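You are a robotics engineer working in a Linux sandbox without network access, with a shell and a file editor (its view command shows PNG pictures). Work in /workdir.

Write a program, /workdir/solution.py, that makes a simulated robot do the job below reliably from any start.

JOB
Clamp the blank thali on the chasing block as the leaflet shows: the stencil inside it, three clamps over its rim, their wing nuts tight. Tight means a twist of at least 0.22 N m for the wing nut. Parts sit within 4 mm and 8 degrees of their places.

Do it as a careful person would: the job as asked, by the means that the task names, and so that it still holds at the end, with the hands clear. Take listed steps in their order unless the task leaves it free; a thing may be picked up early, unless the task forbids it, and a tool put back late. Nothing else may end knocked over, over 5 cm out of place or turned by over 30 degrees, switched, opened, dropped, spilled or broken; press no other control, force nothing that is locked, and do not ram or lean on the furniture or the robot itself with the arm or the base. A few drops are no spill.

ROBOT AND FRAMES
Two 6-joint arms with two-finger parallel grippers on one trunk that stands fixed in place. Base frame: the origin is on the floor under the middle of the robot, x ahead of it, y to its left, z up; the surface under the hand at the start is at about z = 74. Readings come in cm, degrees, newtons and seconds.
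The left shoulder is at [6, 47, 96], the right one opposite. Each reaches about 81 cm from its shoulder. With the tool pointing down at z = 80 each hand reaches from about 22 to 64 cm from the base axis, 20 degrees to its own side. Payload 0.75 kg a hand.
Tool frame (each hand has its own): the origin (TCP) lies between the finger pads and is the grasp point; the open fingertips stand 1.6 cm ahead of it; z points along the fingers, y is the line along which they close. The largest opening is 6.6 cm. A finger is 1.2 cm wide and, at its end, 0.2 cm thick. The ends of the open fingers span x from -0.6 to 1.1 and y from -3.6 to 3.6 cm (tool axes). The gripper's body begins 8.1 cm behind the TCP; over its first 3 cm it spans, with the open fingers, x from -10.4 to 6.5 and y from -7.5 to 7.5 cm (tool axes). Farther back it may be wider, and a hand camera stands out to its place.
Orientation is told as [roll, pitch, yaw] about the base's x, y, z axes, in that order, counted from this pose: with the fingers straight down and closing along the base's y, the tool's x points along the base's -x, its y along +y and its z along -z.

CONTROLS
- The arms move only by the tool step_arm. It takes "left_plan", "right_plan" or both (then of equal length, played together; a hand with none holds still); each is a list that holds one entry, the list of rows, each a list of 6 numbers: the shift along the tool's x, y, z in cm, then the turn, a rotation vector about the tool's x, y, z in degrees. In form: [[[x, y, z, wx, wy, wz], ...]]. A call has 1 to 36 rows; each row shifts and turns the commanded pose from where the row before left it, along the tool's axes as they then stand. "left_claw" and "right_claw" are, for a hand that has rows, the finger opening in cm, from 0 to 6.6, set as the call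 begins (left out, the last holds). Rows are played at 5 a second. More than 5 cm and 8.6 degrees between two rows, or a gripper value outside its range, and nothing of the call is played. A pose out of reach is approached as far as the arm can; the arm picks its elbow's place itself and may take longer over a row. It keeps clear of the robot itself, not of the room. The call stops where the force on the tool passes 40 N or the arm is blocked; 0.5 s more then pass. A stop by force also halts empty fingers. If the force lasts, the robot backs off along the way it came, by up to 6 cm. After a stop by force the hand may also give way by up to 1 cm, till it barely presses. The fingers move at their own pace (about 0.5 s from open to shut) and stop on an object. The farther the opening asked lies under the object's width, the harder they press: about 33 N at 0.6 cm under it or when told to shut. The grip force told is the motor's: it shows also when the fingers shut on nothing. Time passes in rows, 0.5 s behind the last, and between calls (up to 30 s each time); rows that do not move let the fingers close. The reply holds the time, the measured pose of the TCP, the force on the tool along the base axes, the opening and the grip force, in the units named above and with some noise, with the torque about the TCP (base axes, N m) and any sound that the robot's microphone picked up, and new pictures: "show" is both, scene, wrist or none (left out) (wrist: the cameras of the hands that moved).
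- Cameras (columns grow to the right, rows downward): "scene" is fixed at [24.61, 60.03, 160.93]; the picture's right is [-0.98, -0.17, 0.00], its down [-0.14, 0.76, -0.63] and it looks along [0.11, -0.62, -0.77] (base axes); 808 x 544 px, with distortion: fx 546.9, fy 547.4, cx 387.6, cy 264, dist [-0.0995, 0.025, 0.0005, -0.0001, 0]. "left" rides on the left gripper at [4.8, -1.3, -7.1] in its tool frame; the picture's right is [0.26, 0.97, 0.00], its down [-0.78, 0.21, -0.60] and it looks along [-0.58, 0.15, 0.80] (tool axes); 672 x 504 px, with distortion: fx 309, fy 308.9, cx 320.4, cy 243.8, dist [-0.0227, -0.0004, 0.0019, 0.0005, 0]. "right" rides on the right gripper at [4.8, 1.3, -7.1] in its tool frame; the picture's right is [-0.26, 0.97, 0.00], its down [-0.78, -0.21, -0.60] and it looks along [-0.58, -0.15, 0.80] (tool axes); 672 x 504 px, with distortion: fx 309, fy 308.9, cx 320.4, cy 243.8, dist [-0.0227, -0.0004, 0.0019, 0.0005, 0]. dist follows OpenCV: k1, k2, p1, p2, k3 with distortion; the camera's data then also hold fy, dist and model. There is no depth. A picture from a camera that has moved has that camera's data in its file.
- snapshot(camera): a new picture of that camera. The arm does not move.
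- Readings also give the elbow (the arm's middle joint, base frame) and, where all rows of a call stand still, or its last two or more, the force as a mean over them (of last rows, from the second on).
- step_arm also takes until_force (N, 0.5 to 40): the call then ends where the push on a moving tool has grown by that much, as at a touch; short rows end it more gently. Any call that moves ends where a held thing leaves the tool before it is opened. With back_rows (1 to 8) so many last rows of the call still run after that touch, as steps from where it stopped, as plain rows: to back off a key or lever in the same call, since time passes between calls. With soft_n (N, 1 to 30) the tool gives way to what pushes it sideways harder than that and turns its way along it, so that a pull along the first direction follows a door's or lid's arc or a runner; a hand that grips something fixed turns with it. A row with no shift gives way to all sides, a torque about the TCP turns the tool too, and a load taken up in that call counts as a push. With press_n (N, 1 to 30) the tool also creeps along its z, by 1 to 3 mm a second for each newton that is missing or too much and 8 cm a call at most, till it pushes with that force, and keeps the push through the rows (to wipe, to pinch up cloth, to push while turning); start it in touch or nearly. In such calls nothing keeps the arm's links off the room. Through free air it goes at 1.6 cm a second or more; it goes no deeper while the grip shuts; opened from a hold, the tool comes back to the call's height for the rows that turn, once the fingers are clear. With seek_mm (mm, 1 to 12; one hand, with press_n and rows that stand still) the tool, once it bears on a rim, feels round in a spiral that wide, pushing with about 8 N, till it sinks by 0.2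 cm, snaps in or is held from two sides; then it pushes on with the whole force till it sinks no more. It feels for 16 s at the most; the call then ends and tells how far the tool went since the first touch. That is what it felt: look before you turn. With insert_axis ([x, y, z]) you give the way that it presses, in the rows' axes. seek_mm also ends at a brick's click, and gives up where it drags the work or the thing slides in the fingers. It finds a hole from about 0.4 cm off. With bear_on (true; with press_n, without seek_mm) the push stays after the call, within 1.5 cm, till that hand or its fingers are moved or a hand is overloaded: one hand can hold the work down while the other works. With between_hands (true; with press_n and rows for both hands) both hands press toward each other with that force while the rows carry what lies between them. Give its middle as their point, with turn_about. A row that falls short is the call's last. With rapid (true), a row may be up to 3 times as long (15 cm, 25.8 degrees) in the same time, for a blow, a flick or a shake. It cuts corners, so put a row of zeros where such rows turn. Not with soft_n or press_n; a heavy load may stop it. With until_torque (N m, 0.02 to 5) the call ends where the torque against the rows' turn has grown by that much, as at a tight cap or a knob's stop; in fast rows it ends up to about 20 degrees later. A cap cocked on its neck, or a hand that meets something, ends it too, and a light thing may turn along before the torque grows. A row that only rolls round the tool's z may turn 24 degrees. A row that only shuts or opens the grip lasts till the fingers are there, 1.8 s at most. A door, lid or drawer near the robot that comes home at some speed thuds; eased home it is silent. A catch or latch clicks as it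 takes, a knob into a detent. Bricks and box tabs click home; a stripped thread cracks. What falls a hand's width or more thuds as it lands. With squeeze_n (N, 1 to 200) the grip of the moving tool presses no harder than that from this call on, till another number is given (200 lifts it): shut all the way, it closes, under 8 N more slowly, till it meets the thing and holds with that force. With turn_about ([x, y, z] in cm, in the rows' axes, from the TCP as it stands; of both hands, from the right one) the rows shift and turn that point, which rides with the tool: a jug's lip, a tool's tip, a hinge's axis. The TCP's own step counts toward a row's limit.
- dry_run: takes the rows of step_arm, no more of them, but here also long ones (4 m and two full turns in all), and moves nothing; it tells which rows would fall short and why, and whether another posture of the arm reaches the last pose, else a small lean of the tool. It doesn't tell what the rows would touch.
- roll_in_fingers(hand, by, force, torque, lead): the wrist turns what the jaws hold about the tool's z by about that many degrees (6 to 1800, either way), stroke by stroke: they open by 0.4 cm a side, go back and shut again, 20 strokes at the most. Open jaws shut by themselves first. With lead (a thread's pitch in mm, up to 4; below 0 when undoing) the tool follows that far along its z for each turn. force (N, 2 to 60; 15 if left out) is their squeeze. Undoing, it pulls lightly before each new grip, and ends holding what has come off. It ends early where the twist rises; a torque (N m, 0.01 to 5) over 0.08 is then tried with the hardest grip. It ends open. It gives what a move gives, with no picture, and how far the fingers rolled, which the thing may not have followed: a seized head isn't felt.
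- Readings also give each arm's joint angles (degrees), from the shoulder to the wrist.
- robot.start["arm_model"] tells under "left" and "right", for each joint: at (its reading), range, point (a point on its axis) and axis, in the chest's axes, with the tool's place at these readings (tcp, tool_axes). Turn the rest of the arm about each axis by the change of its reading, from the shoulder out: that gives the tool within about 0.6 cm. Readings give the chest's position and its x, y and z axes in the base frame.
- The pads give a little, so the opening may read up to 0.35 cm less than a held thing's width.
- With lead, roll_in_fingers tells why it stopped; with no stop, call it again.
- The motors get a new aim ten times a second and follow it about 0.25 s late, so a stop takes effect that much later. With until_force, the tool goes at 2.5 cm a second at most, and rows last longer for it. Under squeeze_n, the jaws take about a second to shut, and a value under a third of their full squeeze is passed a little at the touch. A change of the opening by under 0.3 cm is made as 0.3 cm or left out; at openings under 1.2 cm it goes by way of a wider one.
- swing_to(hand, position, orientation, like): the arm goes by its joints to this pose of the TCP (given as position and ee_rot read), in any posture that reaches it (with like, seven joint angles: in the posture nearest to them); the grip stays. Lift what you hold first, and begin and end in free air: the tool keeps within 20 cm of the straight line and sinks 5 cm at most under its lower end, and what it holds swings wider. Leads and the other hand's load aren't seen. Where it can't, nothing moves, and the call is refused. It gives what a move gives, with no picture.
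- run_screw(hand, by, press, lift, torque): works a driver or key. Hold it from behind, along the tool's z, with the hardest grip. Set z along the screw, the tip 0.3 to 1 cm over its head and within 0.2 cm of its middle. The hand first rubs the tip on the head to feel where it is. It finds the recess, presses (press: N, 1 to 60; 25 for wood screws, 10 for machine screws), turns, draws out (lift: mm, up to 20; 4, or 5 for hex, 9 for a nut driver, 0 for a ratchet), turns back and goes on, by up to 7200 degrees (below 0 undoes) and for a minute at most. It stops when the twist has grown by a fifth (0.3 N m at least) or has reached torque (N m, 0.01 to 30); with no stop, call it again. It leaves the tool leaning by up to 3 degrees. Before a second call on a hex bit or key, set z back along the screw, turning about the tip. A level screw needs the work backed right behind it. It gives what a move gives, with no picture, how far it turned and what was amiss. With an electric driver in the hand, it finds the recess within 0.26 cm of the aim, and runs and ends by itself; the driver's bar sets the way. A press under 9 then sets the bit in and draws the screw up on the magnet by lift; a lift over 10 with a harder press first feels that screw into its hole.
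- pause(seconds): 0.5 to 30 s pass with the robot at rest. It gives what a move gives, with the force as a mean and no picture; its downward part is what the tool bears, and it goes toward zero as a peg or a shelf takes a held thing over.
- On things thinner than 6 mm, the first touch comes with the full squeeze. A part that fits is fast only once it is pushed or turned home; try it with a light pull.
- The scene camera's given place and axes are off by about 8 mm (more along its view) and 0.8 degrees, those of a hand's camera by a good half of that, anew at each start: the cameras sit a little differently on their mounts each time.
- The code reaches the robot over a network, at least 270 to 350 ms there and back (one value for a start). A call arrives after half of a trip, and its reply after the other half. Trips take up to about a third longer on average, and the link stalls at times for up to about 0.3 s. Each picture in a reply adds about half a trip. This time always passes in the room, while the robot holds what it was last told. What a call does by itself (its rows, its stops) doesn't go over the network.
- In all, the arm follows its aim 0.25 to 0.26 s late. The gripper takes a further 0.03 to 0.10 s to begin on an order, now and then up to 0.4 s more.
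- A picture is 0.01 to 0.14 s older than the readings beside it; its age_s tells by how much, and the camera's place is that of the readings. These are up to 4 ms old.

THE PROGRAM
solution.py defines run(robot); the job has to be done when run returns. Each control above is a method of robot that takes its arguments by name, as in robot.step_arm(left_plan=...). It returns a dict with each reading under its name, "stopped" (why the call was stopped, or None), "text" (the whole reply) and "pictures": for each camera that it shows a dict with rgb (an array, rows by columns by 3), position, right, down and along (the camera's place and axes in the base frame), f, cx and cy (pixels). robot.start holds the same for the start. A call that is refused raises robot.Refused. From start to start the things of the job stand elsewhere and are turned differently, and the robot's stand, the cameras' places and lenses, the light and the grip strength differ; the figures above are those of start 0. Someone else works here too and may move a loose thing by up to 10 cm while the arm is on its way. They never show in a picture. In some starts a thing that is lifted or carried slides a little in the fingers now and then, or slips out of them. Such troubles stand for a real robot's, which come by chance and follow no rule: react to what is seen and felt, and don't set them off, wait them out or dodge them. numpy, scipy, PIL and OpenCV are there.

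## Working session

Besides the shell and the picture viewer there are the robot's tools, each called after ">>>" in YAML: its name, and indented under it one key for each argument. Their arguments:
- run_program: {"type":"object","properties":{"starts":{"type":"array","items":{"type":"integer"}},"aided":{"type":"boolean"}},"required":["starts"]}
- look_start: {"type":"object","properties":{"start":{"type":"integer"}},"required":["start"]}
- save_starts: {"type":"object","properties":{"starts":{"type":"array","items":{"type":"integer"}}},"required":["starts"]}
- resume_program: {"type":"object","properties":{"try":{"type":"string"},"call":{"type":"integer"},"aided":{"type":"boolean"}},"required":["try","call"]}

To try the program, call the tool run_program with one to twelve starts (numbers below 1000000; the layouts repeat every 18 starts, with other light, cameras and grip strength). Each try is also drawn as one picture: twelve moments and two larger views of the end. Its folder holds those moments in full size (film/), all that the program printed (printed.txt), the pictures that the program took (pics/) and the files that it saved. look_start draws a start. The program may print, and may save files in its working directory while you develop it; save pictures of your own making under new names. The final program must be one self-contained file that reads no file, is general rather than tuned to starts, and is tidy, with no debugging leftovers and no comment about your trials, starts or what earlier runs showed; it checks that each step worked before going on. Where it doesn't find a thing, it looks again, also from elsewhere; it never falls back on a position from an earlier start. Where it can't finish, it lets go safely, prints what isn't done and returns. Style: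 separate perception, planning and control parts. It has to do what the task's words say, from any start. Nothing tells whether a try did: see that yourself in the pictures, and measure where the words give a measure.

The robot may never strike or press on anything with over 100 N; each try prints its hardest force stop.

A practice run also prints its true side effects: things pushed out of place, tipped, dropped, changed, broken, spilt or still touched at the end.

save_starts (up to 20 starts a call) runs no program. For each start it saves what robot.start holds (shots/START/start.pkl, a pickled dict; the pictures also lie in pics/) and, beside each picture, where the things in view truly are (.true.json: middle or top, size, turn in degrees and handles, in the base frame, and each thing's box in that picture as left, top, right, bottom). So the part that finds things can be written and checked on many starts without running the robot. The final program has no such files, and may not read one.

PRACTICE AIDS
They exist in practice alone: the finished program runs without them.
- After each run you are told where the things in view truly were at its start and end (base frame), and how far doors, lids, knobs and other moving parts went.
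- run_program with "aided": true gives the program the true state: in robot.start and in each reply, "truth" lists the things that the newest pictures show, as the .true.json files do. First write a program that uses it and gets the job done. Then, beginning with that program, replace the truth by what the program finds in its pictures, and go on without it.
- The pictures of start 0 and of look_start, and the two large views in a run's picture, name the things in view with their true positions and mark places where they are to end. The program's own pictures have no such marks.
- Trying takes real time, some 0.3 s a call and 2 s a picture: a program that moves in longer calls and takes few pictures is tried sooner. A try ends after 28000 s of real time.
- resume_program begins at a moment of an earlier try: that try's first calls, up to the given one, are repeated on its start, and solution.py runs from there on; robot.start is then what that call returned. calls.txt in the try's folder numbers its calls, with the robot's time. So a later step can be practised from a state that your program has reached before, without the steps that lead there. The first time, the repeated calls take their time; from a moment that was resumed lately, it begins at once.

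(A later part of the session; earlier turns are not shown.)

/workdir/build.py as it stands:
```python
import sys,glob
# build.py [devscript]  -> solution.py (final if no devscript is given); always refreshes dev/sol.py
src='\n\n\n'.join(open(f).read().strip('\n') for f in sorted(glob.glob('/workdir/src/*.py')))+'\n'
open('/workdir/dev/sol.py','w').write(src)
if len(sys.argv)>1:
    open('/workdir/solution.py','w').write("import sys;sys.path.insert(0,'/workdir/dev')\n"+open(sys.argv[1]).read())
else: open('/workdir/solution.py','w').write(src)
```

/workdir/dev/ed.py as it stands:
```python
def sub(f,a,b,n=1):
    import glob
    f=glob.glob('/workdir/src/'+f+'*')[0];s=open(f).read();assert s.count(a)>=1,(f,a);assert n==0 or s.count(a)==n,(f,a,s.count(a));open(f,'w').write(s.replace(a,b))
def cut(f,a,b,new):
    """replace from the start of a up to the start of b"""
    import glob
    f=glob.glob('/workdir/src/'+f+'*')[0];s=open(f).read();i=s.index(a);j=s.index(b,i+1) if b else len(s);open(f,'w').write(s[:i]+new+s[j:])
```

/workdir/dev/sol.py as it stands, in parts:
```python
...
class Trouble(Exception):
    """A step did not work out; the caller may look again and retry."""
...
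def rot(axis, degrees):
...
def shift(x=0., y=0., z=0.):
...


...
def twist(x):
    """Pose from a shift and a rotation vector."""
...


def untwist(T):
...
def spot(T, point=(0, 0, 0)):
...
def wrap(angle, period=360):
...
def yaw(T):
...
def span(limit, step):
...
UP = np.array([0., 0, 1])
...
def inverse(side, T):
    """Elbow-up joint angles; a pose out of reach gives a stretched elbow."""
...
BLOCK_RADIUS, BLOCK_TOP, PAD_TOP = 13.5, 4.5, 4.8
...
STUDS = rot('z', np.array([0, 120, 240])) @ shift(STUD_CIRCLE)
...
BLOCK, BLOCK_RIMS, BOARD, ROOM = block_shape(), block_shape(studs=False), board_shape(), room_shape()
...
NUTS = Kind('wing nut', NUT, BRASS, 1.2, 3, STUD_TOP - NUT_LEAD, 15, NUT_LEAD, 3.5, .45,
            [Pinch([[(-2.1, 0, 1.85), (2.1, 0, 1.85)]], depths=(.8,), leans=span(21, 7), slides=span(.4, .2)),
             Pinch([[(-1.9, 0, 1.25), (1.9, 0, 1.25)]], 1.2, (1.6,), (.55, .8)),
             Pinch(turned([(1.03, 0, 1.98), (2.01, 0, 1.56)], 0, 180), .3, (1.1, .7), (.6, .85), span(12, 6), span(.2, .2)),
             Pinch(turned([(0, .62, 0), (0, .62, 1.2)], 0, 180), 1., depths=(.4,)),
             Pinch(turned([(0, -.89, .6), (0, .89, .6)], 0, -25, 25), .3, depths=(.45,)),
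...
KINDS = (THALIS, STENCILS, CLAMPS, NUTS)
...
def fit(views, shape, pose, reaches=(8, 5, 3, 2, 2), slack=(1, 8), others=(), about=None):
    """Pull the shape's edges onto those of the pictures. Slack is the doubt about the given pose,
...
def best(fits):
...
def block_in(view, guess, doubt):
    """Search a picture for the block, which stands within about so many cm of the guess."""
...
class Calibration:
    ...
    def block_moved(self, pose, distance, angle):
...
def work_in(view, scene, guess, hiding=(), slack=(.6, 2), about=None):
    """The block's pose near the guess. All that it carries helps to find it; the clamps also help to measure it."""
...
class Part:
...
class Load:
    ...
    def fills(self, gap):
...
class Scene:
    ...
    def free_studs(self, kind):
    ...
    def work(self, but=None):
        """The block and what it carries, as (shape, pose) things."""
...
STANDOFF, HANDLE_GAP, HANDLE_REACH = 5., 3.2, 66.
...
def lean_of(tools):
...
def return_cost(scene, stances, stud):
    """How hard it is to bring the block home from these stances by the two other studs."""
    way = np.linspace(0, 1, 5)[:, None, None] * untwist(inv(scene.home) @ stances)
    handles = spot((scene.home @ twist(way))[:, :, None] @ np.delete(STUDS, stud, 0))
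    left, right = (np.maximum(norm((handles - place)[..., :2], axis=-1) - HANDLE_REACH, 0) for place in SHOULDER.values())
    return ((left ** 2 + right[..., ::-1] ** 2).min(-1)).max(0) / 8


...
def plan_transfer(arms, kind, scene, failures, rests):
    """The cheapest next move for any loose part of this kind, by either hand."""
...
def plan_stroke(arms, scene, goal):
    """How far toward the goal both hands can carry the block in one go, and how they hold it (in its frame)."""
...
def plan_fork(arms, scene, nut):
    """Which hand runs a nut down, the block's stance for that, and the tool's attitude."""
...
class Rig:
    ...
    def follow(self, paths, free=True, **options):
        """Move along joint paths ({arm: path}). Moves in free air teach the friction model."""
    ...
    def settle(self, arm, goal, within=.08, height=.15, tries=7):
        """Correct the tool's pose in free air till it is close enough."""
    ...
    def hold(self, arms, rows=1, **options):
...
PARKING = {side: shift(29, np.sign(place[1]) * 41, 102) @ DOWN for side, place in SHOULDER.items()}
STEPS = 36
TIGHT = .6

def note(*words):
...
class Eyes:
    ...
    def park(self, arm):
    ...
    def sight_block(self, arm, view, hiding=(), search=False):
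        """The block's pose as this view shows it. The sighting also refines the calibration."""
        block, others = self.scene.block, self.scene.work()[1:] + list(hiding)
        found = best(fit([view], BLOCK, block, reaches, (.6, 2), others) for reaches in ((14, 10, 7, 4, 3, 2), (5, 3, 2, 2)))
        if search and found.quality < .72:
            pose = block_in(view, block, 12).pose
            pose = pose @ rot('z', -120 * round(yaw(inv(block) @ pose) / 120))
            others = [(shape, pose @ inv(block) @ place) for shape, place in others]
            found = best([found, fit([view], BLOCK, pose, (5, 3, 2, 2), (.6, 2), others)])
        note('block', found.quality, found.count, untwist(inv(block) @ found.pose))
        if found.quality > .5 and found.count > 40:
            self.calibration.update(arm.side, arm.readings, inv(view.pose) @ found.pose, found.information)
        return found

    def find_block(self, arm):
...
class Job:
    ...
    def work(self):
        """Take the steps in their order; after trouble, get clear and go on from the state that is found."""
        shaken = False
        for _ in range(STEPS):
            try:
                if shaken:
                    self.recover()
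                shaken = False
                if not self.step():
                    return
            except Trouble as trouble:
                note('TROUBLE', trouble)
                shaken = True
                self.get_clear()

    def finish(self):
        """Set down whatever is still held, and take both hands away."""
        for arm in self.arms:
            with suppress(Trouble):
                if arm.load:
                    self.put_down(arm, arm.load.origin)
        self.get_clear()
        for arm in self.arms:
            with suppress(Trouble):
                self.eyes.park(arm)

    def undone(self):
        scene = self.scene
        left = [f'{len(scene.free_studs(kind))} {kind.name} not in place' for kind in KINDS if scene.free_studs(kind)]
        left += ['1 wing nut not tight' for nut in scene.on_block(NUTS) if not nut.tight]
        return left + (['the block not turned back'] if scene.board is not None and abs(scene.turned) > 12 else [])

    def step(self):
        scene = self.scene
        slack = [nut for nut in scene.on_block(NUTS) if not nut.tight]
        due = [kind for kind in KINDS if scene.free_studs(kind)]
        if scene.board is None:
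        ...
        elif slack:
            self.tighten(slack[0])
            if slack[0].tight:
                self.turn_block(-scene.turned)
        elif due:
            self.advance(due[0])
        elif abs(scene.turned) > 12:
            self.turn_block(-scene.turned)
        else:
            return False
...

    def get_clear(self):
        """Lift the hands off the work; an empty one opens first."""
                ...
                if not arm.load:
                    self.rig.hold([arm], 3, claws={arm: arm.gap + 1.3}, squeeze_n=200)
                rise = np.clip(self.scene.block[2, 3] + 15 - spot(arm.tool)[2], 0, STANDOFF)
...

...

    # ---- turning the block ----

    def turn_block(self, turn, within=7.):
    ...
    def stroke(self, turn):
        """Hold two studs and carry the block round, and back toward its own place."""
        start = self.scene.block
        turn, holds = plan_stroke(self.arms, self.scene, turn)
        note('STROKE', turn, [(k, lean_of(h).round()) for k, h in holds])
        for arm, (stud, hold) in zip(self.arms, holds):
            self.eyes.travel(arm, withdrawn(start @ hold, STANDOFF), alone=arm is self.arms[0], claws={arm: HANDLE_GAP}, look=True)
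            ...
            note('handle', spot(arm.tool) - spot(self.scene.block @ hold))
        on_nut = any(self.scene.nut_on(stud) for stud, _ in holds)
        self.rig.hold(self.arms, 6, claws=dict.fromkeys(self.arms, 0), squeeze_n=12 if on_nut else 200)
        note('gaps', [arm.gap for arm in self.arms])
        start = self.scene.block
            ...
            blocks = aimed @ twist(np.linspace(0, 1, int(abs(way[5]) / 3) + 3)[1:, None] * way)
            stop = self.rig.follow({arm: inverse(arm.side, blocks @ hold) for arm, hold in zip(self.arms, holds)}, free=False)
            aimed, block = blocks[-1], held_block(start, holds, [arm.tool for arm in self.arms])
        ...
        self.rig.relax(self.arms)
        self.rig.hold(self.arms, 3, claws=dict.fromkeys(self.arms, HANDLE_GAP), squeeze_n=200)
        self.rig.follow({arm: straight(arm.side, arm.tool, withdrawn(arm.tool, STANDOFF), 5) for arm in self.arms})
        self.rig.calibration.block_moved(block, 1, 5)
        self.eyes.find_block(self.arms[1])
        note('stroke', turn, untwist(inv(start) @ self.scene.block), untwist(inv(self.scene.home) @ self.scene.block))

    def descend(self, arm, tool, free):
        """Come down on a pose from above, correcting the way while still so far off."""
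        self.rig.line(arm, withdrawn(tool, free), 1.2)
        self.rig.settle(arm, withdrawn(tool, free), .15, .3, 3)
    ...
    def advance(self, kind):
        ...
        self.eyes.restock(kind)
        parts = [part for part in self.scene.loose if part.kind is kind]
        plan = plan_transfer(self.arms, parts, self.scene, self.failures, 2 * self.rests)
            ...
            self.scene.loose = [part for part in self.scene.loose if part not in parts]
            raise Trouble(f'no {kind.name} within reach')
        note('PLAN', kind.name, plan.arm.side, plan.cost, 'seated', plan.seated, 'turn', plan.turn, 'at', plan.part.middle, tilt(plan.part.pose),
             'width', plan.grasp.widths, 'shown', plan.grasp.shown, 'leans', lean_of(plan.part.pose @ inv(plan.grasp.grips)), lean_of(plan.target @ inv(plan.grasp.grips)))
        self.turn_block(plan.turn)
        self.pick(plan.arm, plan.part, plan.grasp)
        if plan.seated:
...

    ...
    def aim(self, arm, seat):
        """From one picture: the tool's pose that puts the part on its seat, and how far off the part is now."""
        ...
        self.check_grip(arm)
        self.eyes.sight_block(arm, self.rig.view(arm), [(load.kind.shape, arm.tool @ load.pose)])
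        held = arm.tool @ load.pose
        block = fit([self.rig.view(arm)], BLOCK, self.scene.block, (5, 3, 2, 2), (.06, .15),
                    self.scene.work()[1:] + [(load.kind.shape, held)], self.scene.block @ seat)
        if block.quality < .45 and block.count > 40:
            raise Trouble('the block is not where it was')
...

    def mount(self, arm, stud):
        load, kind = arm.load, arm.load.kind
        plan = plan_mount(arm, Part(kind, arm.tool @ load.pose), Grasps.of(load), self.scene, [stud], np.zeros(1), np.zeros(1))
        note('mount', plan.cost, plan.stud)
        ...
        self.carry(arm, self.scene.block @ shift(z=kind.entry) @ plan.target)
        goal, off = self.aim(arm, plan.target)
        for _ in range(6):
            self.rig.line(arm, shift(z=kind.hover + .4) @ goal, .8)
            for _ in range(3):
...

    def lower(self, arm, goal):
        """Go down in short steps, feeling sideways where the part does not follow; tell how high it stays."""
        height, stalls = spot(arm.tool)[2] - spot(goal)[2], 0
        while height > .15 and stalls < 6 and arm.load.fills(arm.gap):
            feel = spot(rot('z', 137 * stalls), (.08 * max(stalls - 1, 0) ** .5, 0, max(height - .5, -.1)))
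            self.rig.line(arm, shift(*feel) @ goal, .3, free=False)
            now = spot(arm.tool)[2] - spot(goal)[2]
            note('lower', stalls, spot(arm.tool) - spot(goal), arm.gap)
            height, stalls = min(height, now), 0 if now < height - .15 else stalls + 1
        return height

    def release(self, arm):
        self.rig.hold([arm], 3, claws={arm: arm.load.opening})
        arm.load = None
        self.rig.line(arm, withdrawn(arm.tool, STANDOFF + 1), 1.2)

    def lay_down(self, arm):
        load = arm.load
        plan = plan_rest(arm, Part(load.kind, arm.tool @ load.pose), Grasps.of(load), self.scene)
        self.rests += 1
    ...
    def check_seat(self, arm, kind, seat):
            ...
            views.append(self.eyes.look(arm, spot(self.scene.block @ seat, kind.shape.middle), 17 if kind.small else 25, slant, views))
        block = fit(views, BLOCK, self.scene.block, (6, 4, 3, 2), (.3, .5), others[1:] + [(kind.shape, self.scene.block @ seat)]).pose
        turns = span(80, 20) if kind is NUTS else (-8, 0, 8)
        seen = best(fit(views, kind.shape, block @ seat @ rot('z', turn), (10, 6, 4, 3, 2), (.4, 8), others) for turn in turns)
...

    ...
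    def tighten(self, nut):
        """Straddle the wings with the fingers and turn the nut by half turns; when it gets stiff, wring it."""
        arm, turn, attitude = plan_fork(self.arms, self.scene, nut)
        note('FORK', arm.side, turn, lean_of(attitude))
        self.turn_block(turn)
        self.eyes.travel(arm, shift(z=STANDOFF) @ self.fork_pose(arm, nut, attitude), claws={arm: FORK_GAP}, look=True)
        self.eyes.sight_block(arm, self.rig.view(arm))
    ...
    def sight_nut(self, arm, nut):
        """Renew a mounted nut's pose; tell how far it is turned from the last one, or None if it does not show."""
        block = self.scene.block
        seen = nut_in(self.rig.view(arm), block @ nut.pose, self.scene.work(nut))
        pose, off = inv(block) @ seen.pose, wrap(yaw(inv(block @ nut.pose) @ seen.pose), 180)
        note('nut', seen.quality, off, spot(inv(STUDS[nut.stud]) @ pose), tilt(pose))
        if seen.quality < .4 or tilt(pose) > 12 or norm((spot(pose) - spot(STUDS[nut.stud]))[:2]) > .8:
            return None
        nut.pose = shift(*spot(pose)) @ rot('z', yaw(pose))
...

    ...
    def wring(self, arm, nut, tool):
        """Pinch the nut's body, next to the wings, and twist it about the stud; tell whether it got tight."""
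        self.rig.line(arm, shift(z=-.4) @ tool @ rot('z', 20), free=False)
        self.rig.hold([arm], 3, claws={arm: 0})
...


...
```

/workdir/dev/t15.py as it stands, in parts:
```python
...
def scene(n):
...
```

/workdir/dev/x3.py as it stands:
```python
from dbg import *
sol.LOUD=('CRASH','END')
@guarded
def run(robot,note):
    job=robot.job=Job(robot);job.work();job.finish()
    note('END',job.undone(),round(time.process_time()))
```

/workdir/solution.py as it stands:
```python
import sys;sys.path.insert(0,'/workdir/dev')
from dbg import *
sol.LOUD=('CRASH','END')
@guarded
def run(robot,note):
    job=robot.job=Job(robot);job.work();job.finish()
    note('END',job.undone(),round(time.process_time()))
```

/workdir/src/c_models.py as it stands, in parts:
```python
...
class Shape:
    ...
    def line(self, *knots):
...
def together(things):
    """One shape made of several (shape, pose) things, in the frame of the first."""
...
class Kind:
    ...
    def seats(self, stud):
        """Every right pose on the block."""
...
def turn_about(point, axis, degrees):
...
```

```bash
cd /workdir/dev && cat > e3.py <<'E'
from ed import *
sub('i','STEPS = 36\nTIGHT = .6','STEPS, HOVER, TIGHT = 50, .8, .6\nWIGGLES = (0, 0, 4, -4, 8, -8, 0)')
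cut('i',"        block, others = self.scene.block, self.scene.work()[1:] + list(hiding)","        note('block'",'''        block = self.scene.block
        found = work_in(view, self.scene, block, hiding)
        if search and found.quality < .72:
            pose = block_in(view, block, 12).pose
            found = best([found, work_in(view, self.scene, pose @ rot('z', -120 * round(yaw(inv(block) @ pose) / 120)), hiding)])
''')
sub('i','''        self.get_clear()
        for arm in self.arms:
            with suppress(Trouble):
                self.eyes.park(arm)
''','''        with suppress(Trouble):
            if self.scene.astray:
                self.move_block(self.scene.home)
        self.get_clear()
        for arm in self.arms:
            with suppress(Trouble):
                self.eyes.park(arm)
''')
sub('i',"""(['the block not turned back'] if scene.board is not None and abs(scene.turned) > 12 else [])""","""['the block not back in its place'] * bool(scene.astray)""")
sub('i','''            if slack[0].tight:
                self.turn_block(-scene.turned)
''','')
sub('i','''        elif abs(scene.turned) > 12:
            self.turn_block(-scene.turned)
''','')
cut('i','    # ---- turning the block','        for arm, (stud, hold) in','''    # ---- moving the block ----

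    def move_block(self, stance):
        """Bring the block to a stance; tell whether it had to be moved."""
        for strokes in range(6):
            left = untwist(inv(self.scene.block) @ stance)
            if abs(left[5]) < 5 + strokes and norm(left[:2]) < 1 + .3 * strokes:
                return strokes > 0
            self.stroke(stance)
        raise Trouble('the block does not move')

    def stroke(self, stance):
        """Hold two studs and carry the block toward a stance, as far as the arms get in one go."""
        start = self.scene.block
        goal, holds = plan_stroke(self.arms, self.scene, stance)
        note('STROKE', untwist(inv(start) @ goal), untwist(inv(start) @ stance), [lean_of(h).round() for h in holds])
''')
sub('i','for arm, (stud, hold) in zip(self.arms, holds):','for arm, hold in zip(self.arms, holds):')
cut('i','        on_nut = any',"        note('gaps'","        self.rig.hold(self.arms, 6, claws=dict.fromkeys(self.arms, 0))\n")
cut('i','        start = self.scene.block\n        holds = [inv(start)','            stop = self.rig.follow({arm: inverse','''        start = block = aimed = self.scene.block
        holds = [inv(start) @ arm.tool for arm in self.arms]
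        for _ in range(3 if min(arm.gap for arm in self.arms) > .4 else 0):
            way = untwist(inv(block) @ goal) * (1, 1, 0, 0, 0, 1)
            rows = max(abs(way[5]) / 3, norm(way[:2]) / .6)
            if rows < 1:
                break
            way *= 1 if block is start else min(1, 4 / rows)
            blocks = aimed @ twist(np.linspace(0, 1, int(rows) + 3)[1:, None] * way)
''')
sub('i','claws=dict.fromkeys(self.arms, HANDLE_GAP), squeeze_n=200)','claws=dict.fromkeys(self.arms, HANDLE_GAP))')
sub('i','claws={arm: arm.gap + 1.3}, squeeze_n=200)','claws={arm: arm.gap + 1.3})')
sub('i','''        self.eyes.find_block(self.arms[1])
        note('stroke', turn, untwist(inv(start) @ self.scene.block), untwist(inv(self.scene.home) @ self.scene.block))
''','''        self.eyes.find_block(self.arms[1])
        for part in self.scene.loose:
            if norm((part.middle - spot(start))[:2]) < BLOCK_RADIUS:
                part.pose = self.scene.block @ inv(start) @ part.pose
        note('stroke', untwist(inv(goal) @ self.scene.block), untwist(inv(self.scene.home) @ self.scene.block))
''')
cut('i','        parts = [part for part in self.scene.loose if part.kind is kind]','            raise Trouble(f\'no {kind.name} within','''        plan = plan_transfer(self.arms, kind, self.scene, self.failures, 2 * self.rests)
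        if plan.arm is None:
            self.scene.loose = [part for part in self.scene.loose if part.kind is not kind]
''')
sub('i',"'turn', plan.turn, 'at'","'move', untwist(inv(self.scene.block) @ plan.stance)[[0, 1, 5]], 'at'")
sub('i','''        self.turn_block(plan.turn)
        self.pick''','''        if self.move_block(plan.stance):
            return
        self.pick''')
cut('i','        self.eyes.sight_block(arm, self.rig.view(arm), [(load.kind.shape, arm.tool','        if block.quality < .45','''        view, hiding = self.rig.view(arm), [(load.kind.shape, arm.tool @ load.pose)]
        self.eyes.sight_block(arm, view, hiding)
        view, held = self.rig.view(arm), arm.tool @ load.pose
        block = work_in(view, self.scene, self.scene.block, [(load.kind.shape, held)],
                        ((.15, .15, .08), (.2, .2, 1)), self.scene.block @ seat)
''')
sub('i','''        view, hiding = self.rig.view(arm), [(load.kind.shape, arm.tool @ load.pose)]
        self.eyes.sight_block(arm, view, hiding)
        view, held = self.rig.view(arm), arm.tool @ load.pose
        block = work_in(view, self.scene''','''        self.eyes.sight_block(arm, self.rig.view(arm), [(load.kind.shape, arm.tool @ load.pose)])
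        held = arm.tool @ load.pose
        block = work_in(self.rig.view(arm), self.scene''')
sub('i','[stud], np.zeros(1), np.zeros(1))','[stud], self.scene.block[None], np.zeros(1))')
cut('i','''        for _ in range(6):
            self.rig.line(arm, shift(z=kind.hover''','''            goal, off = self.aim(arm, plan.target)
        else:''','''        for attempt in range(6):
            self.rig.line(arm, shift(z=kind.contact + HOVER + .4) @ goal, .8)
            for _ in range(3):
                self.rig.settle(arm, shift(z=kind.contact + HOVER) @ goal, .12, .25, 4)
                goal, off = self.aim(arm, plan.target)
                if norm(off[:2]) < .2 and norm(off[3:]) < 2.5:
                    break
            if self.lower(arm, goal) < (kind.drop if attempt > 1 else .4) or not kind.small:
                break
''')
cut('i','    def lower(','    def release(','''    def lower(self, arm, goal):
        """Go down in short steps, making up for the arm's drift; where a small part does not follow,
        wiggle it and feel sideways. Tell how high it stays."""
        load, small = arm.load, arm.load.kind.small
        seat = spot(goal @ load.pose)
        height, stalls, bias = spot(arm.tool @ load.pose)[2] - seat[2], 0, np.zeros(3)
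        while height > .15 and stalls < (len(WIGGLES) if small else 3) and load.fills(arm.gap):
            aside = spot(rot('z', 137 * stalls), (.08 * max(stalls - 2, 0) ** .5, 0, 0))
            step = (.3 if height > load.kind.contact else .45) + .1 * min(stalls, 4)
            place = aside + bias + max(height - step, -.1) * UP
            self.rig.line(arm, shift(*place) @ turn_about(seat, UP, small * WIGGLES[stalls]) @ goal, .3, free=False)
            miss = spot(arm.tool @ load.pose) - seat
            note('lower', stalls, miss, bias[:2], arm.gap)
            if miss[2] > load.kind.contact - .2 or not small:
                bias = np.clip(bias + .7 * (aside - miss) * (1, 1, 0), -.35, .35)
            height, stalls = min(height, miss[2]), 0 if miss[2] < height - .1 else stalls + 1
        return height

''')
sub('i','''        arm, turn, attitude = plan_fork(self.arms, self.scene, nut)
        note('FORK', arm.side, turn, lean_of(attitude))
        self.turn_block(turn)
''','''        arm, stance, attitude = plan_fork(self.arms, self.scene, nut)
        note('FORK', arm.side, untwist(inv(self.scene.block) @ stance)[[0, 1, 5]], lean_of(attitude))
        if self.move_block(stance):
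            return
''')
sub('i','shift(z=-.4) @ tool @ rot','shift(z=-.55) @ tool @ rot')
cut('i',"        block = fit(views, BLOCK, self.scene.block, (6, 4, 3, 2)","        turns = span(80","""        block = fit(views, together(others), self.scene.block, (10, 6, 4, 3), (.4, .5), [(kind.shape, self.scene.block @ seat)]).pose
        block = fit(views, BLOCK, block, (4, 3, 2), (.2, .5), others[1:] + [(kind.shape, block @ seat)]).pose
""")
E
python3 e3.py; cd ..; python3 build.py dev/x3.py; cd dev
cat > t21.py <<'E'
from t15 import *
import t15
def mk(sc,arms):
    import ld
    j=ld.Run('024_start0').at(268);out=[]
    for a in j.arms:a.calibration=sc.calibration;a.readings=inverse(a.side,PARKING[a.side])
    return j.arms
def go(sc,arms,stance):
    cal=sc.calibration;o=''
    for k in range(6):
        left=untwist(inv(sc.block)@stance)
        if abs(left[5])<5 and norm(left[:2])<1:break
        try:g,h=plan_stroke(arms,sc,stance)
        except Trouble:o+='X';g=stance
        else:o+=f'~{max(map(lean_of,h)):.0f}'
        cal.block_moved(g,0,0)
    d=spot(sc.block)-spot(sc.home)
    return o and f' {o}({d[0]:.0f},{d[1]:.0f},{yaw(inv(sc.home)@sc.block):.0f})'
if __name__=='__main__':
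  ns=sorted({r[0][-2:] for r in res})[int(sys.argv[1])::2]
  for n in ns:
    sc,arms,run=scene(n);arms=mk(sc,arms);cal=sc.calibration
    out=n+f' {spot(sc.block)[:2].round()} {wrap(yaw(sc.block),120):.0f}';t0=time.time()
    for kind in KINDS:
        out+=' |' if kind.small else ''
        rests=0
        while sc.free_studs(kind):
            p=plan_transfer(arms,kind,sc,[],rests)
            if p.arm is None:
                out+=' NONE';q=[q for q in sc.loose if q.kind is kind][0];sc.loose.remove(q);st=sc.free_studs(kind)[0];sc.mounted.append(Part(kind,kind.seats(st)[0],st));continue
            m=go(sc,arms,p.stance);out+=m
            if len(out)>450:break
            if m:continue
            if kind.small:out+=f" {p.arm.side[0]}{p.cost:.1f}/{lean_of(sc.block@p.target@inv(p.grasp.grips)):.0f}"
            if not p.seated:
                out+='R';p.part.pose=sc.block@p.target;rests+=2
                continue
            rests=0;sc.loose.remove(p.part);sc.mounted.append(Part(kind,p.target,p.stud))
            while kind is NUTS:
                try:a,st,att=plan_fork(arms,sc,sc.mounted[-1])
                except Trouble:out+='[XX]';break
                m=go(sc,arms,st);out+=m
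                if not m:out+=f'[{a.side[0]}{lean_of(att):.0f}]';break
    print(out,round(time.time()-t0),flush=True)
E
(timeout 570 python3 t21.py 0 > o0.txt 2>&1 &); timeout 570 python3 t21.py 1 > o1.txt 2>&1; sleep 5; cat o0.txt o1.txt | sort
```

```text
                                                                                     ~~~~~~~~~~~^^^^^^^^^^^^^^^^^^^^^^
                                                                                     ~~~~~~~~~~~^^^^^^^^^^^^^^^^^^^^^^
                                 ~~~~~^^^^^
                                 ~~~~~^^^^^
                             ~~~~~~~~~~~~^^^^^^^^^^^^^^^^^^^
                             ~~~~~~~~~~~~^^^^^^^^^^^^^^^^^^^
                     ~~~~~~~~~~~~^^^^^^^^^^^^^^^^^^^
                     ~~~~~~~~~~~~^^^^^^^^^^^^^^^^^^^
                 ~~~~~~~~~~~~~~~~~~~~^^^^^^^^^^^^^^^^^^^^^^^^^^
                 ~~~~~~~~~~~~~~~~~~~~^^^^^^^^^^^^^^^^^^^^^^^^^^
    handles = spot((scene.home @ twist(way))[:, :, None] @ np.delete(STUDS, stud, 0))
    handles = spot((scene.home @ twist(way))[:, :, None] @ np.delete(STUDS, stud, 0))
    p=plan_transfer(arms,kind,sc,[],rests)
    p=plan_transfer(arms,kind,sc,[],rests)
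    return frame(Rotation.from_rotvec(x[..., 3:], degrees=True).as_matrix(), x[..., :3])
    return frame(Rotation.from_rotvec(x[..., 3:], degrees=True).as_matrix(), x[..., :3])
    return stances, fork_costs(arms, stances, stud) + (moving_cost(scene, stances) + return_cost(scene, stances, stud))[:, None]
    return stances, fork_costs(arms, stances, stud) + (moving_cost(scene, stances) + return_cost(scene, stances, stud))[:, None]
    stances, costs = fork_choices(arms, scene, stud)
    stances, costs = fork_choices(arms, scene, stud)
    studs, stances, extras = seat_choices(arms, scene, kind)
    studs, stances, extras = seat_choices(arms, scene, kind)
  File "/workdir/dev/sol.py", line 1332, in return_cost
  File "/workdir/dev/sol.py", line 1332, in return_cost
  File "/workdir/dev/sol.py", line 1352, in seat_choices
  File "/workdir/dev/sol.py", line 1352, in seat_choices
  File "/workdir/dev/sol.py", line 1404, in plan_transfer
  File "/workdir/dev/sol.py", line 1404, in plan_transfer
  File "/workdir/dev/sol.py", line 1486, in fork_choices
  File "/workdir/dev/sol.py", line 1486, in fork_choices
  File "/workdir/dev/sol.py", line 50, in twist
  File "/workdir/dev/sol.py", line 50, in twist
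  File "/workdir/dev/t21.py", line 28, in <module>
  File "/workdir/dev/t21.py", line 28, in <module>
  File "scipy/spatial/transform/_rotation.pyx", line 1280, in scipy.spatial.transform._rotation.Rotation.from_rotvec
  File "scipy/spatial/transform/_rotation.pyx", line 1280, in scipy.spatial.transform._rotation.Rotation.from_rotvec
Traceback (most recent call last):
Traceback (most recent call last):
ValueError: Expected `rot_vec` to have shape (3,) or (N, 3), got (5, 172, 3)
ValueError: Expected `rot_vec` to have shape (3,) or (N, 3), got (5, 172, 3)
```

```bash
cd /workdir/dev && python3 - <<'E'
from ed import *
sub('g','''    way = np.linspace(0, 1, 5)[:, None, None] * untwist(inv(scene.home) @ stances)
    handles = spot((scene.home @ twist(way))[:, :, None] @ np.delete(STUDS, stud, 0))
''','''    way = np.array([scene.home @ twist(share * untwist(inv(scene.home) @ stances)) for share in np.linspace(0, 1, 5)])
    handles = spot(way[:, :, None] @ np.delete(STUDS, stud, 0))
''')
E
cd ..; python3 build.py dev/x3.py; cd dev
(timeout 570 python3 t21.py 0 > o0.txt 2>&1 &); timeout 570 python3 t21.py 1 > o1.txt 2>&1; sleep 5; cat o0.txt o1.txt | sort | tail -20
```

```text
12 [57. -1.] 0 | r0.4/12 l1.5/9 ~32~40(0,-0,-90) r0.8/35 | ~24(-4,3,-96) l3.3/48[r10] l4.8/54R ~40~16(-2,-0,0) l0.2/10[l6] l8.5/16R l3.3/40[r4] 74
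14 [43. -7.] -1 | r0.7/16 r1.1/12 r7.8/12R ~32(-0,0,90) r3.0/42 | l0.5/18[l4] ~32(0,0,0) l7.2/59[l0] l8.8/3R l3.9/43[r0] 56
18 [41. -2.] -2 | r0.8/16 ~0(0,-0,45) r0.9/28 ~16(0,-0,-60) r0.9/26 | l5.1/51R ~8(-2,3,-60) l0.6/34[r0] ~16(0,-0,0) l7.0/56[l0] l11.3/35R l1.6/42[r0] 93
19 [41. -7.] 0 | r0.9/16 r1.1/13 ~24(0,-0,-60) r1.5/25 | l5.1/54R ~24(-2,0,-24) l1.7/44[r2] l6.1/52R ~8(0,0,-0) l0.2/10[l0] l8.2/7R l3.9/48[r0] 113
20 [52. -5.] 0 | r0.3/7 ~24(-0,0,45) r0.6/2 ~32~40(-0,0,-75) r0.8/18 | ~24(-4,3,-84) l6.4/43[r0] ~32(-1,1,0) l4.4/73[l4] l6.8/53R l1.4/48[r0] 55
21 [52. -6.] -1 | r0.4/2 ~24(0,0,45) r0.4/5 ~40(0,0,105) r1.9/39 | ~24(-4,3,96) l4.2/73[l4] ~32(-1,1,0) l4.3/41[l6] l8.8/6R l4.5/45[r0] 53
22 [53. -5.] -0 | r0.4/16 ~24(0,0,45) r0.7/18 ~32~40(0,0,-75) r0.9/36 | ~24(-4,3,-84) l5.2/50[r0] ~32(-1,1,0) r4.1/55[r0] l6.9/50R l0.2/12[l6] 88
23 [51. -4.] -2 | r0.8/8 ~40(0,0,-75) r0.7/18 ~32~24(0,0,150) r0.7/28 | ~16(-2,3,96) l4.1/62[l2] l5.2/49R ~32(0,-0,5) l0.2/10[l4] l4.8/52R l1.5/46[r0] 112
24 [47. -0.] 0 | r1.8/8 ~16(0,0,45) r1.5/37 ~16(0,0,-15) r4.7/55 | ~32(0,-0,84) l4.3/72[l2] l7.1/51R ~32(-0,-0,0) l0.2/12[l0] r9.0/9R r6.4/54[r0] 110
25 [ 39. -11.] -38 | r0.7/2 ~16(0,0,60) r1.5/45 r7.5/6R ~32(0,0,120) r4.2/41 | ~32(0,3,12) l3.4/52[l0] l5.2/55R l1.0/33[r0] l8.6/14R l6.0/54[r0] 63
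26 [52. -7.] -2 | r0.5/16 ~24(0,0,45) r1.2/42 ~32(0,0,-15) r2.4/54 | l8.8/17R ~40~24(-4,0,-96) l6.0/55[r0] r9.1/34R ~48~16(-2,1,0) r5.5/52[l6] l9.6/34R l3.9/46[r0] 72
27 [38. -6.] 0 | r0.4/13 r0.9/6 ~0(0,0,-30) r8.1/1 | l7.0/54R l1.1/42[r4] l7.8/55R ~0(0,-0,0) l0.2/12[l0] l9.4/9R l4.0/46[r0] 72
29 [52. -5.] 0 | r0.8/3 ~24(-0,0,45) r0.6/22 ~40(0,0,105) r3.9/45 | ~24(0,3,84) l3.0/60[l12] ~32(-1,1,-0) l4.3/50[l4] r8.8/11R r6.0/47[r0] 89
```

>>> run_program:
  starts: [4,5,7,8,10,11,13,15,16]
  aided: true

```text
start 4: the program ran to its end; ended at 1593 s after 694 calls; force stops 0; side effects: none; picture: runs/026_start4/film.png
truly, at the start (base frame, cm): chasing block middle [52.1, -5.4, 79.9], turned -90.0 degrees; blank brass thali middle [57.1, 30.1, 76.2], turned 15.0 degrees; leaf stencil middle [58.3, -40.7, 76.9], turned 120.0 degrees; step clamp middle [35.9, -24.0, 75.2], turned 22.0 degrees; step clamp middle [36.9, -31.8, 75.8], turned -94.0 degrees; step clamp middle [42.1, -43.2, 75.2], turned 116.0 degrees; wing nut middle [43.5, 14.2, 76.0], turned -88.0 degrees; wing nut middle [35.1, 15.7, 75.0], turned 25.0 degrees; wing nut middle [34.7, -14.6, 74.8], turned -121.0 degrees; chasing set board middle [51.6, -5.4, 76.2], turned -90.0 degrees
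truly, at the end (base frame, cm): chasing block middle [51.2, -4.0, 79.9], turned -92.0 degrees; blank brass thali middle [51.3, -4.0, 81.0], turned -52.0 degrees; leaf stencil middle [51.2, -4.0, 82.0], turned 178.0 degrees; step clamp middle [61.5, -4.4, 81.3], turned -5.0 degrees; step clamp middle [45.8, -12.7, 81.3], turned -121.0 degrees; step clamp middle [46.5, 5.1, 81.3], turned 115.0 degrees; wing nut middle [46.4, 5.1, 84.1], turned 35.0 degrees; wing nut middle [45.7, -12.7, 84.1], turned 149.0 degrees; wing nut middle [61.5, -4.4, 84.1], turned -133.0 degrees
694 END [] 80

start 5: the program ran to its end; ended at 7314 s after 1862 calls; force stops 6, the hardest at 48 N; side effects: none; picture: runs/026_start5/film.png
truly, at the start (base frame, cm): chasing block middle [51.0, -3.8, 79.9], turned -92.0 degrees; blank brass thali middle [59.1, 26.0, 76.2], turned -94.0 degrees; leaf stencil middle [59.5, -36.8, 76.9], turned -95.0 degrees; step clamp middle [44.0, -20.4, 75.8], turned -82.0 degrees; step clamp middle [33.9, -28.8, 75.2], turned -65.0 degrees; step clamp middle [38.2, -40.4, 75.1], turned -164.0 degrees; wing nut middle [43.0, 14.8, 76.0], turned 113.0 degrees; wing nut middle [42.6, 24.1, 76.0], turned -19.0 degrees; wing nut middle [37.2, 14.9, 75.9], turned -94.0 degrees; chasing set board middle [50.5, -3.7, 76.2], turned -92.0 degrees
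truly, at the end (base frame, cm): chasing block middle [51.0, -3.8, 79.9], turned -92.0 degrees; blank brass thali middle [50.9, -3.9, 81.0], turned -107.0 degrees; leaf stencil middle [57.6, -22.2, 79.3], turned -78.0 degrees; step clamp middle [44.0, -20.4, 75.8], turned -82.0 degrees; step clamp middle [33.9, -28.8, 75.2], turned -66.0 degrees; step clamp middle [38.2, -40.4, 75.1], turned -164.0 degrees; wing nut middle [43.0, 14.8, 76.0], turned 113.0 degrees; wing nut middle [42.6, 24.1, 76.0], turned -19.0 degrees; wing nut middle [37.2, 14.9, 75.9], turned -94.0 degrees
1862 END ['1 stencil not in place', '3 clamp not in place', '3 wing nut not in place'] 664

start 7: the program ran to its end; ended at 3635 s after 1356 calls; force stops 0; side effects: none; picture: runs/026_start7/film.png
truly, at the start (base frame, cm): chasing block middle [39.4, -11.6, 79.9], turned -9.0 degrees; blank brass thali middle [46.1, 15.1, 76.2], turned -90.0 degrees; leaf stencil middle [50.1, -42.2, 76.9], turned 91.0 degrees; step clamp middle [24.8, -45.6, 74.6], turned -84.0 degrees; step clamp middle [24.8, -35.3, 75.0], turned 118.0 degrees; step clamp middle [37.1, -42.6, 75.8], turned -54.0 degrees; wing nut middle [33.3, 19.5, 76.0], turned 75.0 degrees; wing nut middle [25.6, 16.3, 75.0], turned 8.0 degrees; wing nut middle [30.8, 27.1, 74.8], turned 138.0 degrees; chasing set board middle [41.6, -10.4, 76.2], turned -90.0 degrees; chasing block leaflet middle [72.3, -7.9, 87.3], turned -89.0 degrees
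truly, at the end (base frame, cm): chasing block middle [41.9, -11.4, 79.9], turned -24.0 degrees; blank brass thali middle [42.0, -11.2, 81.1], turned -147.0 degrees; leaf stencil middle [42.1, -11.2, 82.1], turned 96.0 degrees; step clamp middle [31.6, -12.6, 81.4], turned -173.0 degrees; step clamp middle [46.1, -2.0, 81.3], turned 66.0 degrees; step clamp middle [48.0, -19.7, 81.4], turned -57.0 degrees; wing nut middle [46.0, -2.0, 84.1], turned 99.0 degrees; wing nut middle [25.5, 16.3, 75.0], turned 6.0 degrees; wing nut middle [47.6, 20.5, 76.4], turned 29.0 degrees; chasing set board middle [41.6, -10.4, 76.2], turned -90.0 degrees
1356 END ['2 wing nut not in place'] 279

start 8: the program ran to its end; ended at 2413 s after 956 calls; force stops 0; side effects: none; picture: runs/026_start8/film.png
truly, at the start (base frame, cm): chasing block middle [51.4, -6.2, 79.9], turned -91.0 degrees; blank brass thali middle [55.6, 19.3, 76.2], turned -91.0 degrees; leaf stencil middle [56.4, -38.8, 76.9], turned 170.0 degrees; step clamp middle [49.4, -24.7, 75.8], turned -52.0 degrees; step clamp middle [35.1, -34.3, 75.2], turned -4.0 degrees; step clamp middle [32.6, -19.8, 75.0], turned 84.0 degrees; wing nut middle [34.7, 18.6, 75.0], turned -119.0 degrees; wing nut middle [33.7, 5.8, 74.8], turned 14.0 degrees; wing nut middle [41.3, 20.1, 75.9], turned 29.0 degrees; chasing set board middle [50.9, -6.2, 76.2], turned -91.0 degrees
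truly, at the end (base frame, cm): chasing block middle [49.6, -4.8, 79.9], turned -94.0 degrees; blank brass thali middle [49.7, -4.7, 81.0], turned -146.0 degrees; leaf stencil middle [49.8, -4.7, 82.0], turned 176.0 degrees; step clamp middle [43.9, -13.3, 81.3], turned -126.0 degrees; step clamp middle [45.1, 4.5, 81.3], turned 116.0 degrees; step clamp middle [59.8, -5.5, 81.3], turned -3.0 degrees; wing nut middle [43.8, -13.3, 84.1], turned 150.0 degrees; wing nut middle [59.8, -5.4, 84.1], turned -171.0 degrees; wing nut middle [45.0, 4.5, 84.1], turned 14.0 degrees
956 END [] 175

start 10: the program ran to its end; ended at 2322 s after 918 calls; force stops 0; side effects: none; picture: runs/026_start10/film.png
truly, at the start (base frame, cm): chasing block middle [42.1, -10.4, 79.9], turned -90.0 degrees; blank brass thali middle [50.4, 24.1, 76.2], turned -57.0 degrees; leaf stencil middle [51.6, -43.1, 76.9], turned 90.0 degrees; step clamp middle [23.4, -29.7, 75.0], turned 81.0 degrees; step clamp middle [30.8, -47.9, 75.0], turned -33.0 degrees; step clamp middle [27.8, -38.5, 75.8], turned -83.0 degrees; wing nut middle [24.4, 19.4, 74.7], turned -90.0 degrees; wing nut middle [34.9, 26.6, 75.0], turned 11.0 degrees; wing nut middle [33.7, 14.8, 76.0], turned -11.0 degrees; chasing set board middle [41.6, -10.4, 76.2], turned -90.0 degrees; chasing block leaflet middle [68.6, -10.4, 87.3], turned -90.0 degrees
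truly, at the end (base frame, cm): chasing block middle [42.5, -10.3, 79.9], turned -90.0 degrees; blank brass thali middle [42.7, -10.3, 81.0], turned -106.0 degrees; leaf stencil middle [42.6, -10.3, 82.0], turned 120.0 degrees; step clamp middle [52.8, -10.4, 81.3], turned -1.0 degrees; step clamp middle [37.5, -1.4, 81.3], turned 123.0 degrees; step clamp middle [37.3, -19.2, 81.3], turned -120.0 degrees; wing nut middle [37.3, -19.2, 84.1], turned -177.0 degrees; wing nut middle [52.8, -10.4, 84.1], turned 69.0 degrees; wing nut middle [37.5, -1.4, 84.1], turned 21.0 degrees; chasing set board middle [41.6, -10.4, 76.2], turned -90.0 degrees
918 END [] 118

start 11: the program ran to its end; ended at 1758 s after 744 calls; force stops 1, the hardest at 40 N; side effects: none; picture: runs/026_start11/film.png
truly, at the start (base frame, cm): chasing block middle [52.1, -5.4, 79.9], turned -90.0 degrees; blank brass thali middle [56.8, 29.9, 76.2], turned 39.0 degrees; leaf stencil middle [58.1, -34.3, 76.9], turned 84.0 degrees; step clamp middle [36.2, -23.0, 76.0], turned -170.0 degrees; step clamp middle [38.3, -30.2, 75.8], turned -86.0 degrees; step clamp middle [45.1, -44.6, 74.6], turned 109.0 degrees; wing nut middle [34.1, 30.7, 74.8], turned -60.0 degrees; wing nut middle [35.3, 24.1, 74.8], turned -93.0 degrees; wing nut middle [34.5, -1.8, 74.9], turned 31.0 degrees; chasing set board middle [51.6, -5.4, 76.2], turned -90.0 degrees; chasing block leaflet middle [80.3, -13.0, 87.3], turned -88.0 degrees
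truly, at the end (base frame, cm): chasing block middle [51.0, -4.0, 79.9], turned -90.0 degrees; blank brass thali middle [51.3, -4.0, 81.0], turned -43.0 degrees; leaf stencil middle [51.2, -3.9, 82.0], turned 120.0 degrees; step clamp middle [46.0, 5.0, 81.3], turned 124.0 degrees; step clamp middle [61.3, -4.1, 81.3], turned -1.0 degrees; step clamp middle [45.9, -12.8, 81.3], turned -121.0 degrees; wing nut middle [61.3, -4.0, 84.1], turned -141.0 degrees; wing nut middle [45.9, 5.0, 84.1], turned 22.0 degrees
744 END [] 83

start 13: the program ran to its end; ended at 8815 s after 3448 calls; force stops 0; side effects: none; picture: runs/026_start13/film.png
truly, at the start (base frame, cm): chasing block middle [37.4, -3.9, 79.9], turned 179.0 degrees; blank brass thali middle [44.6, 32.0, 76.2], turned 18.0 degrees; leaf stencil middle [46.7, -28.6, 76.9], turned -90.0 degrees; step clamp middle [26.8, -21.1, 76.3], turned -164.0 degrees; step clamp middle [25.8, -33.0, 75.2], turned 41.0 degrees; step clamp middle [30.2, -40.7, 75.2], turned 116.0 degrees; wing nut middle [26.9, 33.2, 75.0], turned -86.0 degrees; wing nut middle [24.3, 20.5, 75.1], turned -90.0 degrees; wing nut middle [30.8, 15.6, 75.9], turned -145.0 degrees; chasing set board middle [40.7, -3.7, 76.2], turned -90.0 degrees; chasing block leaflet middle [69.9, -5.7, 87.3], turned -91.0 degrees
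truly, at the end (base frame, cm): chasing block middle [36.7, -5.0, 79.9], turned 172.0 degrees; blank brass thali middle [36.9, -4.9, 81.0], turned -30.0 degrees; leaf stencil middle [37.1, -4.9, 82.0], turned -69.0 degrees; step clamp middle [28.6, 1.3, 81.3], turned 141.0 degrees; step clamp middle [46.3, -1.1, 81.3], turned 23.0 degrees; step clamp middle [35.4, -15.2, 81.3], turned -99.0 degrees; wing nut middle [46.3, -1.1, 84.1], turned 55.0 degrees; wing nut middle [28.6, 1.3, 84.1], turned 160.0 degrees; wing nut middle [35.4, -15.2, 84.1], turned -64.0 degrees
3448 END [] 389

start 15: the program ran to its end; ended at 2155 s after 830 calls; force stops 0; side effects: none; picture: runs/026_start15/film.png
truly, at the start (base frame, cm): chasing block middle [47.1, -0.4, 79.9], turned -90.0 degrees; blank brass thali middle [53.7, 31.4, 76.2], turned -177.0 degrees; leaf stencil middle [52.4, -25.4, 76.9], turned -90.0 degrees; step clamp middle [29.1, 1.7, 75.0], turned 108.0 degrees; step clamp middle [30.0, -9.9, 74.6], turned 100.0 degrees; step clamp middle [48.1, -37.9, 75.0], turned -151.0 degrees; wing nut middle [30.6, 33.5, 75.0], turned 78.0 degrees; wing nut middle [38.8, 28.9, 75.9], turned 14.0 degrees; wing nut middle [33.8, 17.3, 75.9], turned 127.0 degrees; chasing set board middle [46.6, -0.4, 76.2], turned -90.0 degrees
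truly, at the end (base frame, cm): chasing block middle [47.5, -0.4, 79.9], turned -90.0 degrees; blank brass thali middle [47.7, -0.4, 81.0], turned 139.0 degrees; leaf stencil middle [47.6, -0.5, 82.0], turned -91.0 degrees; step clamp middle [42.5, 8.6, 81.3], turned 121.0 degrees; step clamp middle [42.3, -9.3, 81.3], turned -121.0 degrees; step clamp middle [57.9, -0.5, 81.3], turned 0.0 degrees; wing nut middle [42.5, 8.5, 84.1], turned -34.0 degrees; wing nut middle [42.3, -9.3, 84.1], turned 168.0 degrees; wing nut middle [57.8, -0.5, 84.1], turned 127.0 degrees
830 END [] 119

start 16: the program ran to its end; ended at 2083 s after 783 calls; force stops 0; side effects: none; picture: runs/026_start16/film.png
truly, at the start (base frame, cm): chasing block middle [45.8, -0.2, 79.9], turned -91.0 degrees; blank brass thali middle [50.1, 25.2, 76.2], turned -91.0 degrees; leaf stencil middle [55.3, -33.6, 76.9], turned -175.0 degrees; step clamp middle [41.6, -17.4, 75.8], turned 23.0 degrees; step clamp middle [41.4, -30.8, 75.8], turned -11.0 degrees; step clamp middle [32.5, -33.7, 76.8], turned -89.0 degrees; wing nut middle [43.4, 37.5, 74.9], turned 71.0 degrees; wing nut middle [34.6, 18.1, 76.0], turned -90.0 degrees; wing nut middle [28.3, 16.4, 74.8], turned -112.0 degrees; chasing set board middle [45.3, -0.2, 76.2], turned -91.0 degrees
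truly, at the end (base frame, cm): chasing block middle [46.1, -0.2, 79.9], turned -93.0 degrees; blank brass thali middle [46.1, -0.1, 81.0], turned -127.0 degrees; leaf stencil middle [46.3, 0.0, 82.0], turned -153.0 degrees; step clamp middle [56.5, -0.6, 81.3], turned 0.0 degrees; step clamp middle [41.4, 9.1, 81.3], turned 119.0 degrees; step clamp middle [40.5, -8.8, 81.3], turned -123.0 degrees; wing nut middle [41.4, 9.0, 84.1], turned 73.0 degrees; wing nut middle [56.4, -0.6, 84.1], turned 27.0 degrees; wing nut middle [40.6, -8.8, 84.1], turned 27.0 degrees
783 END [] 131
```

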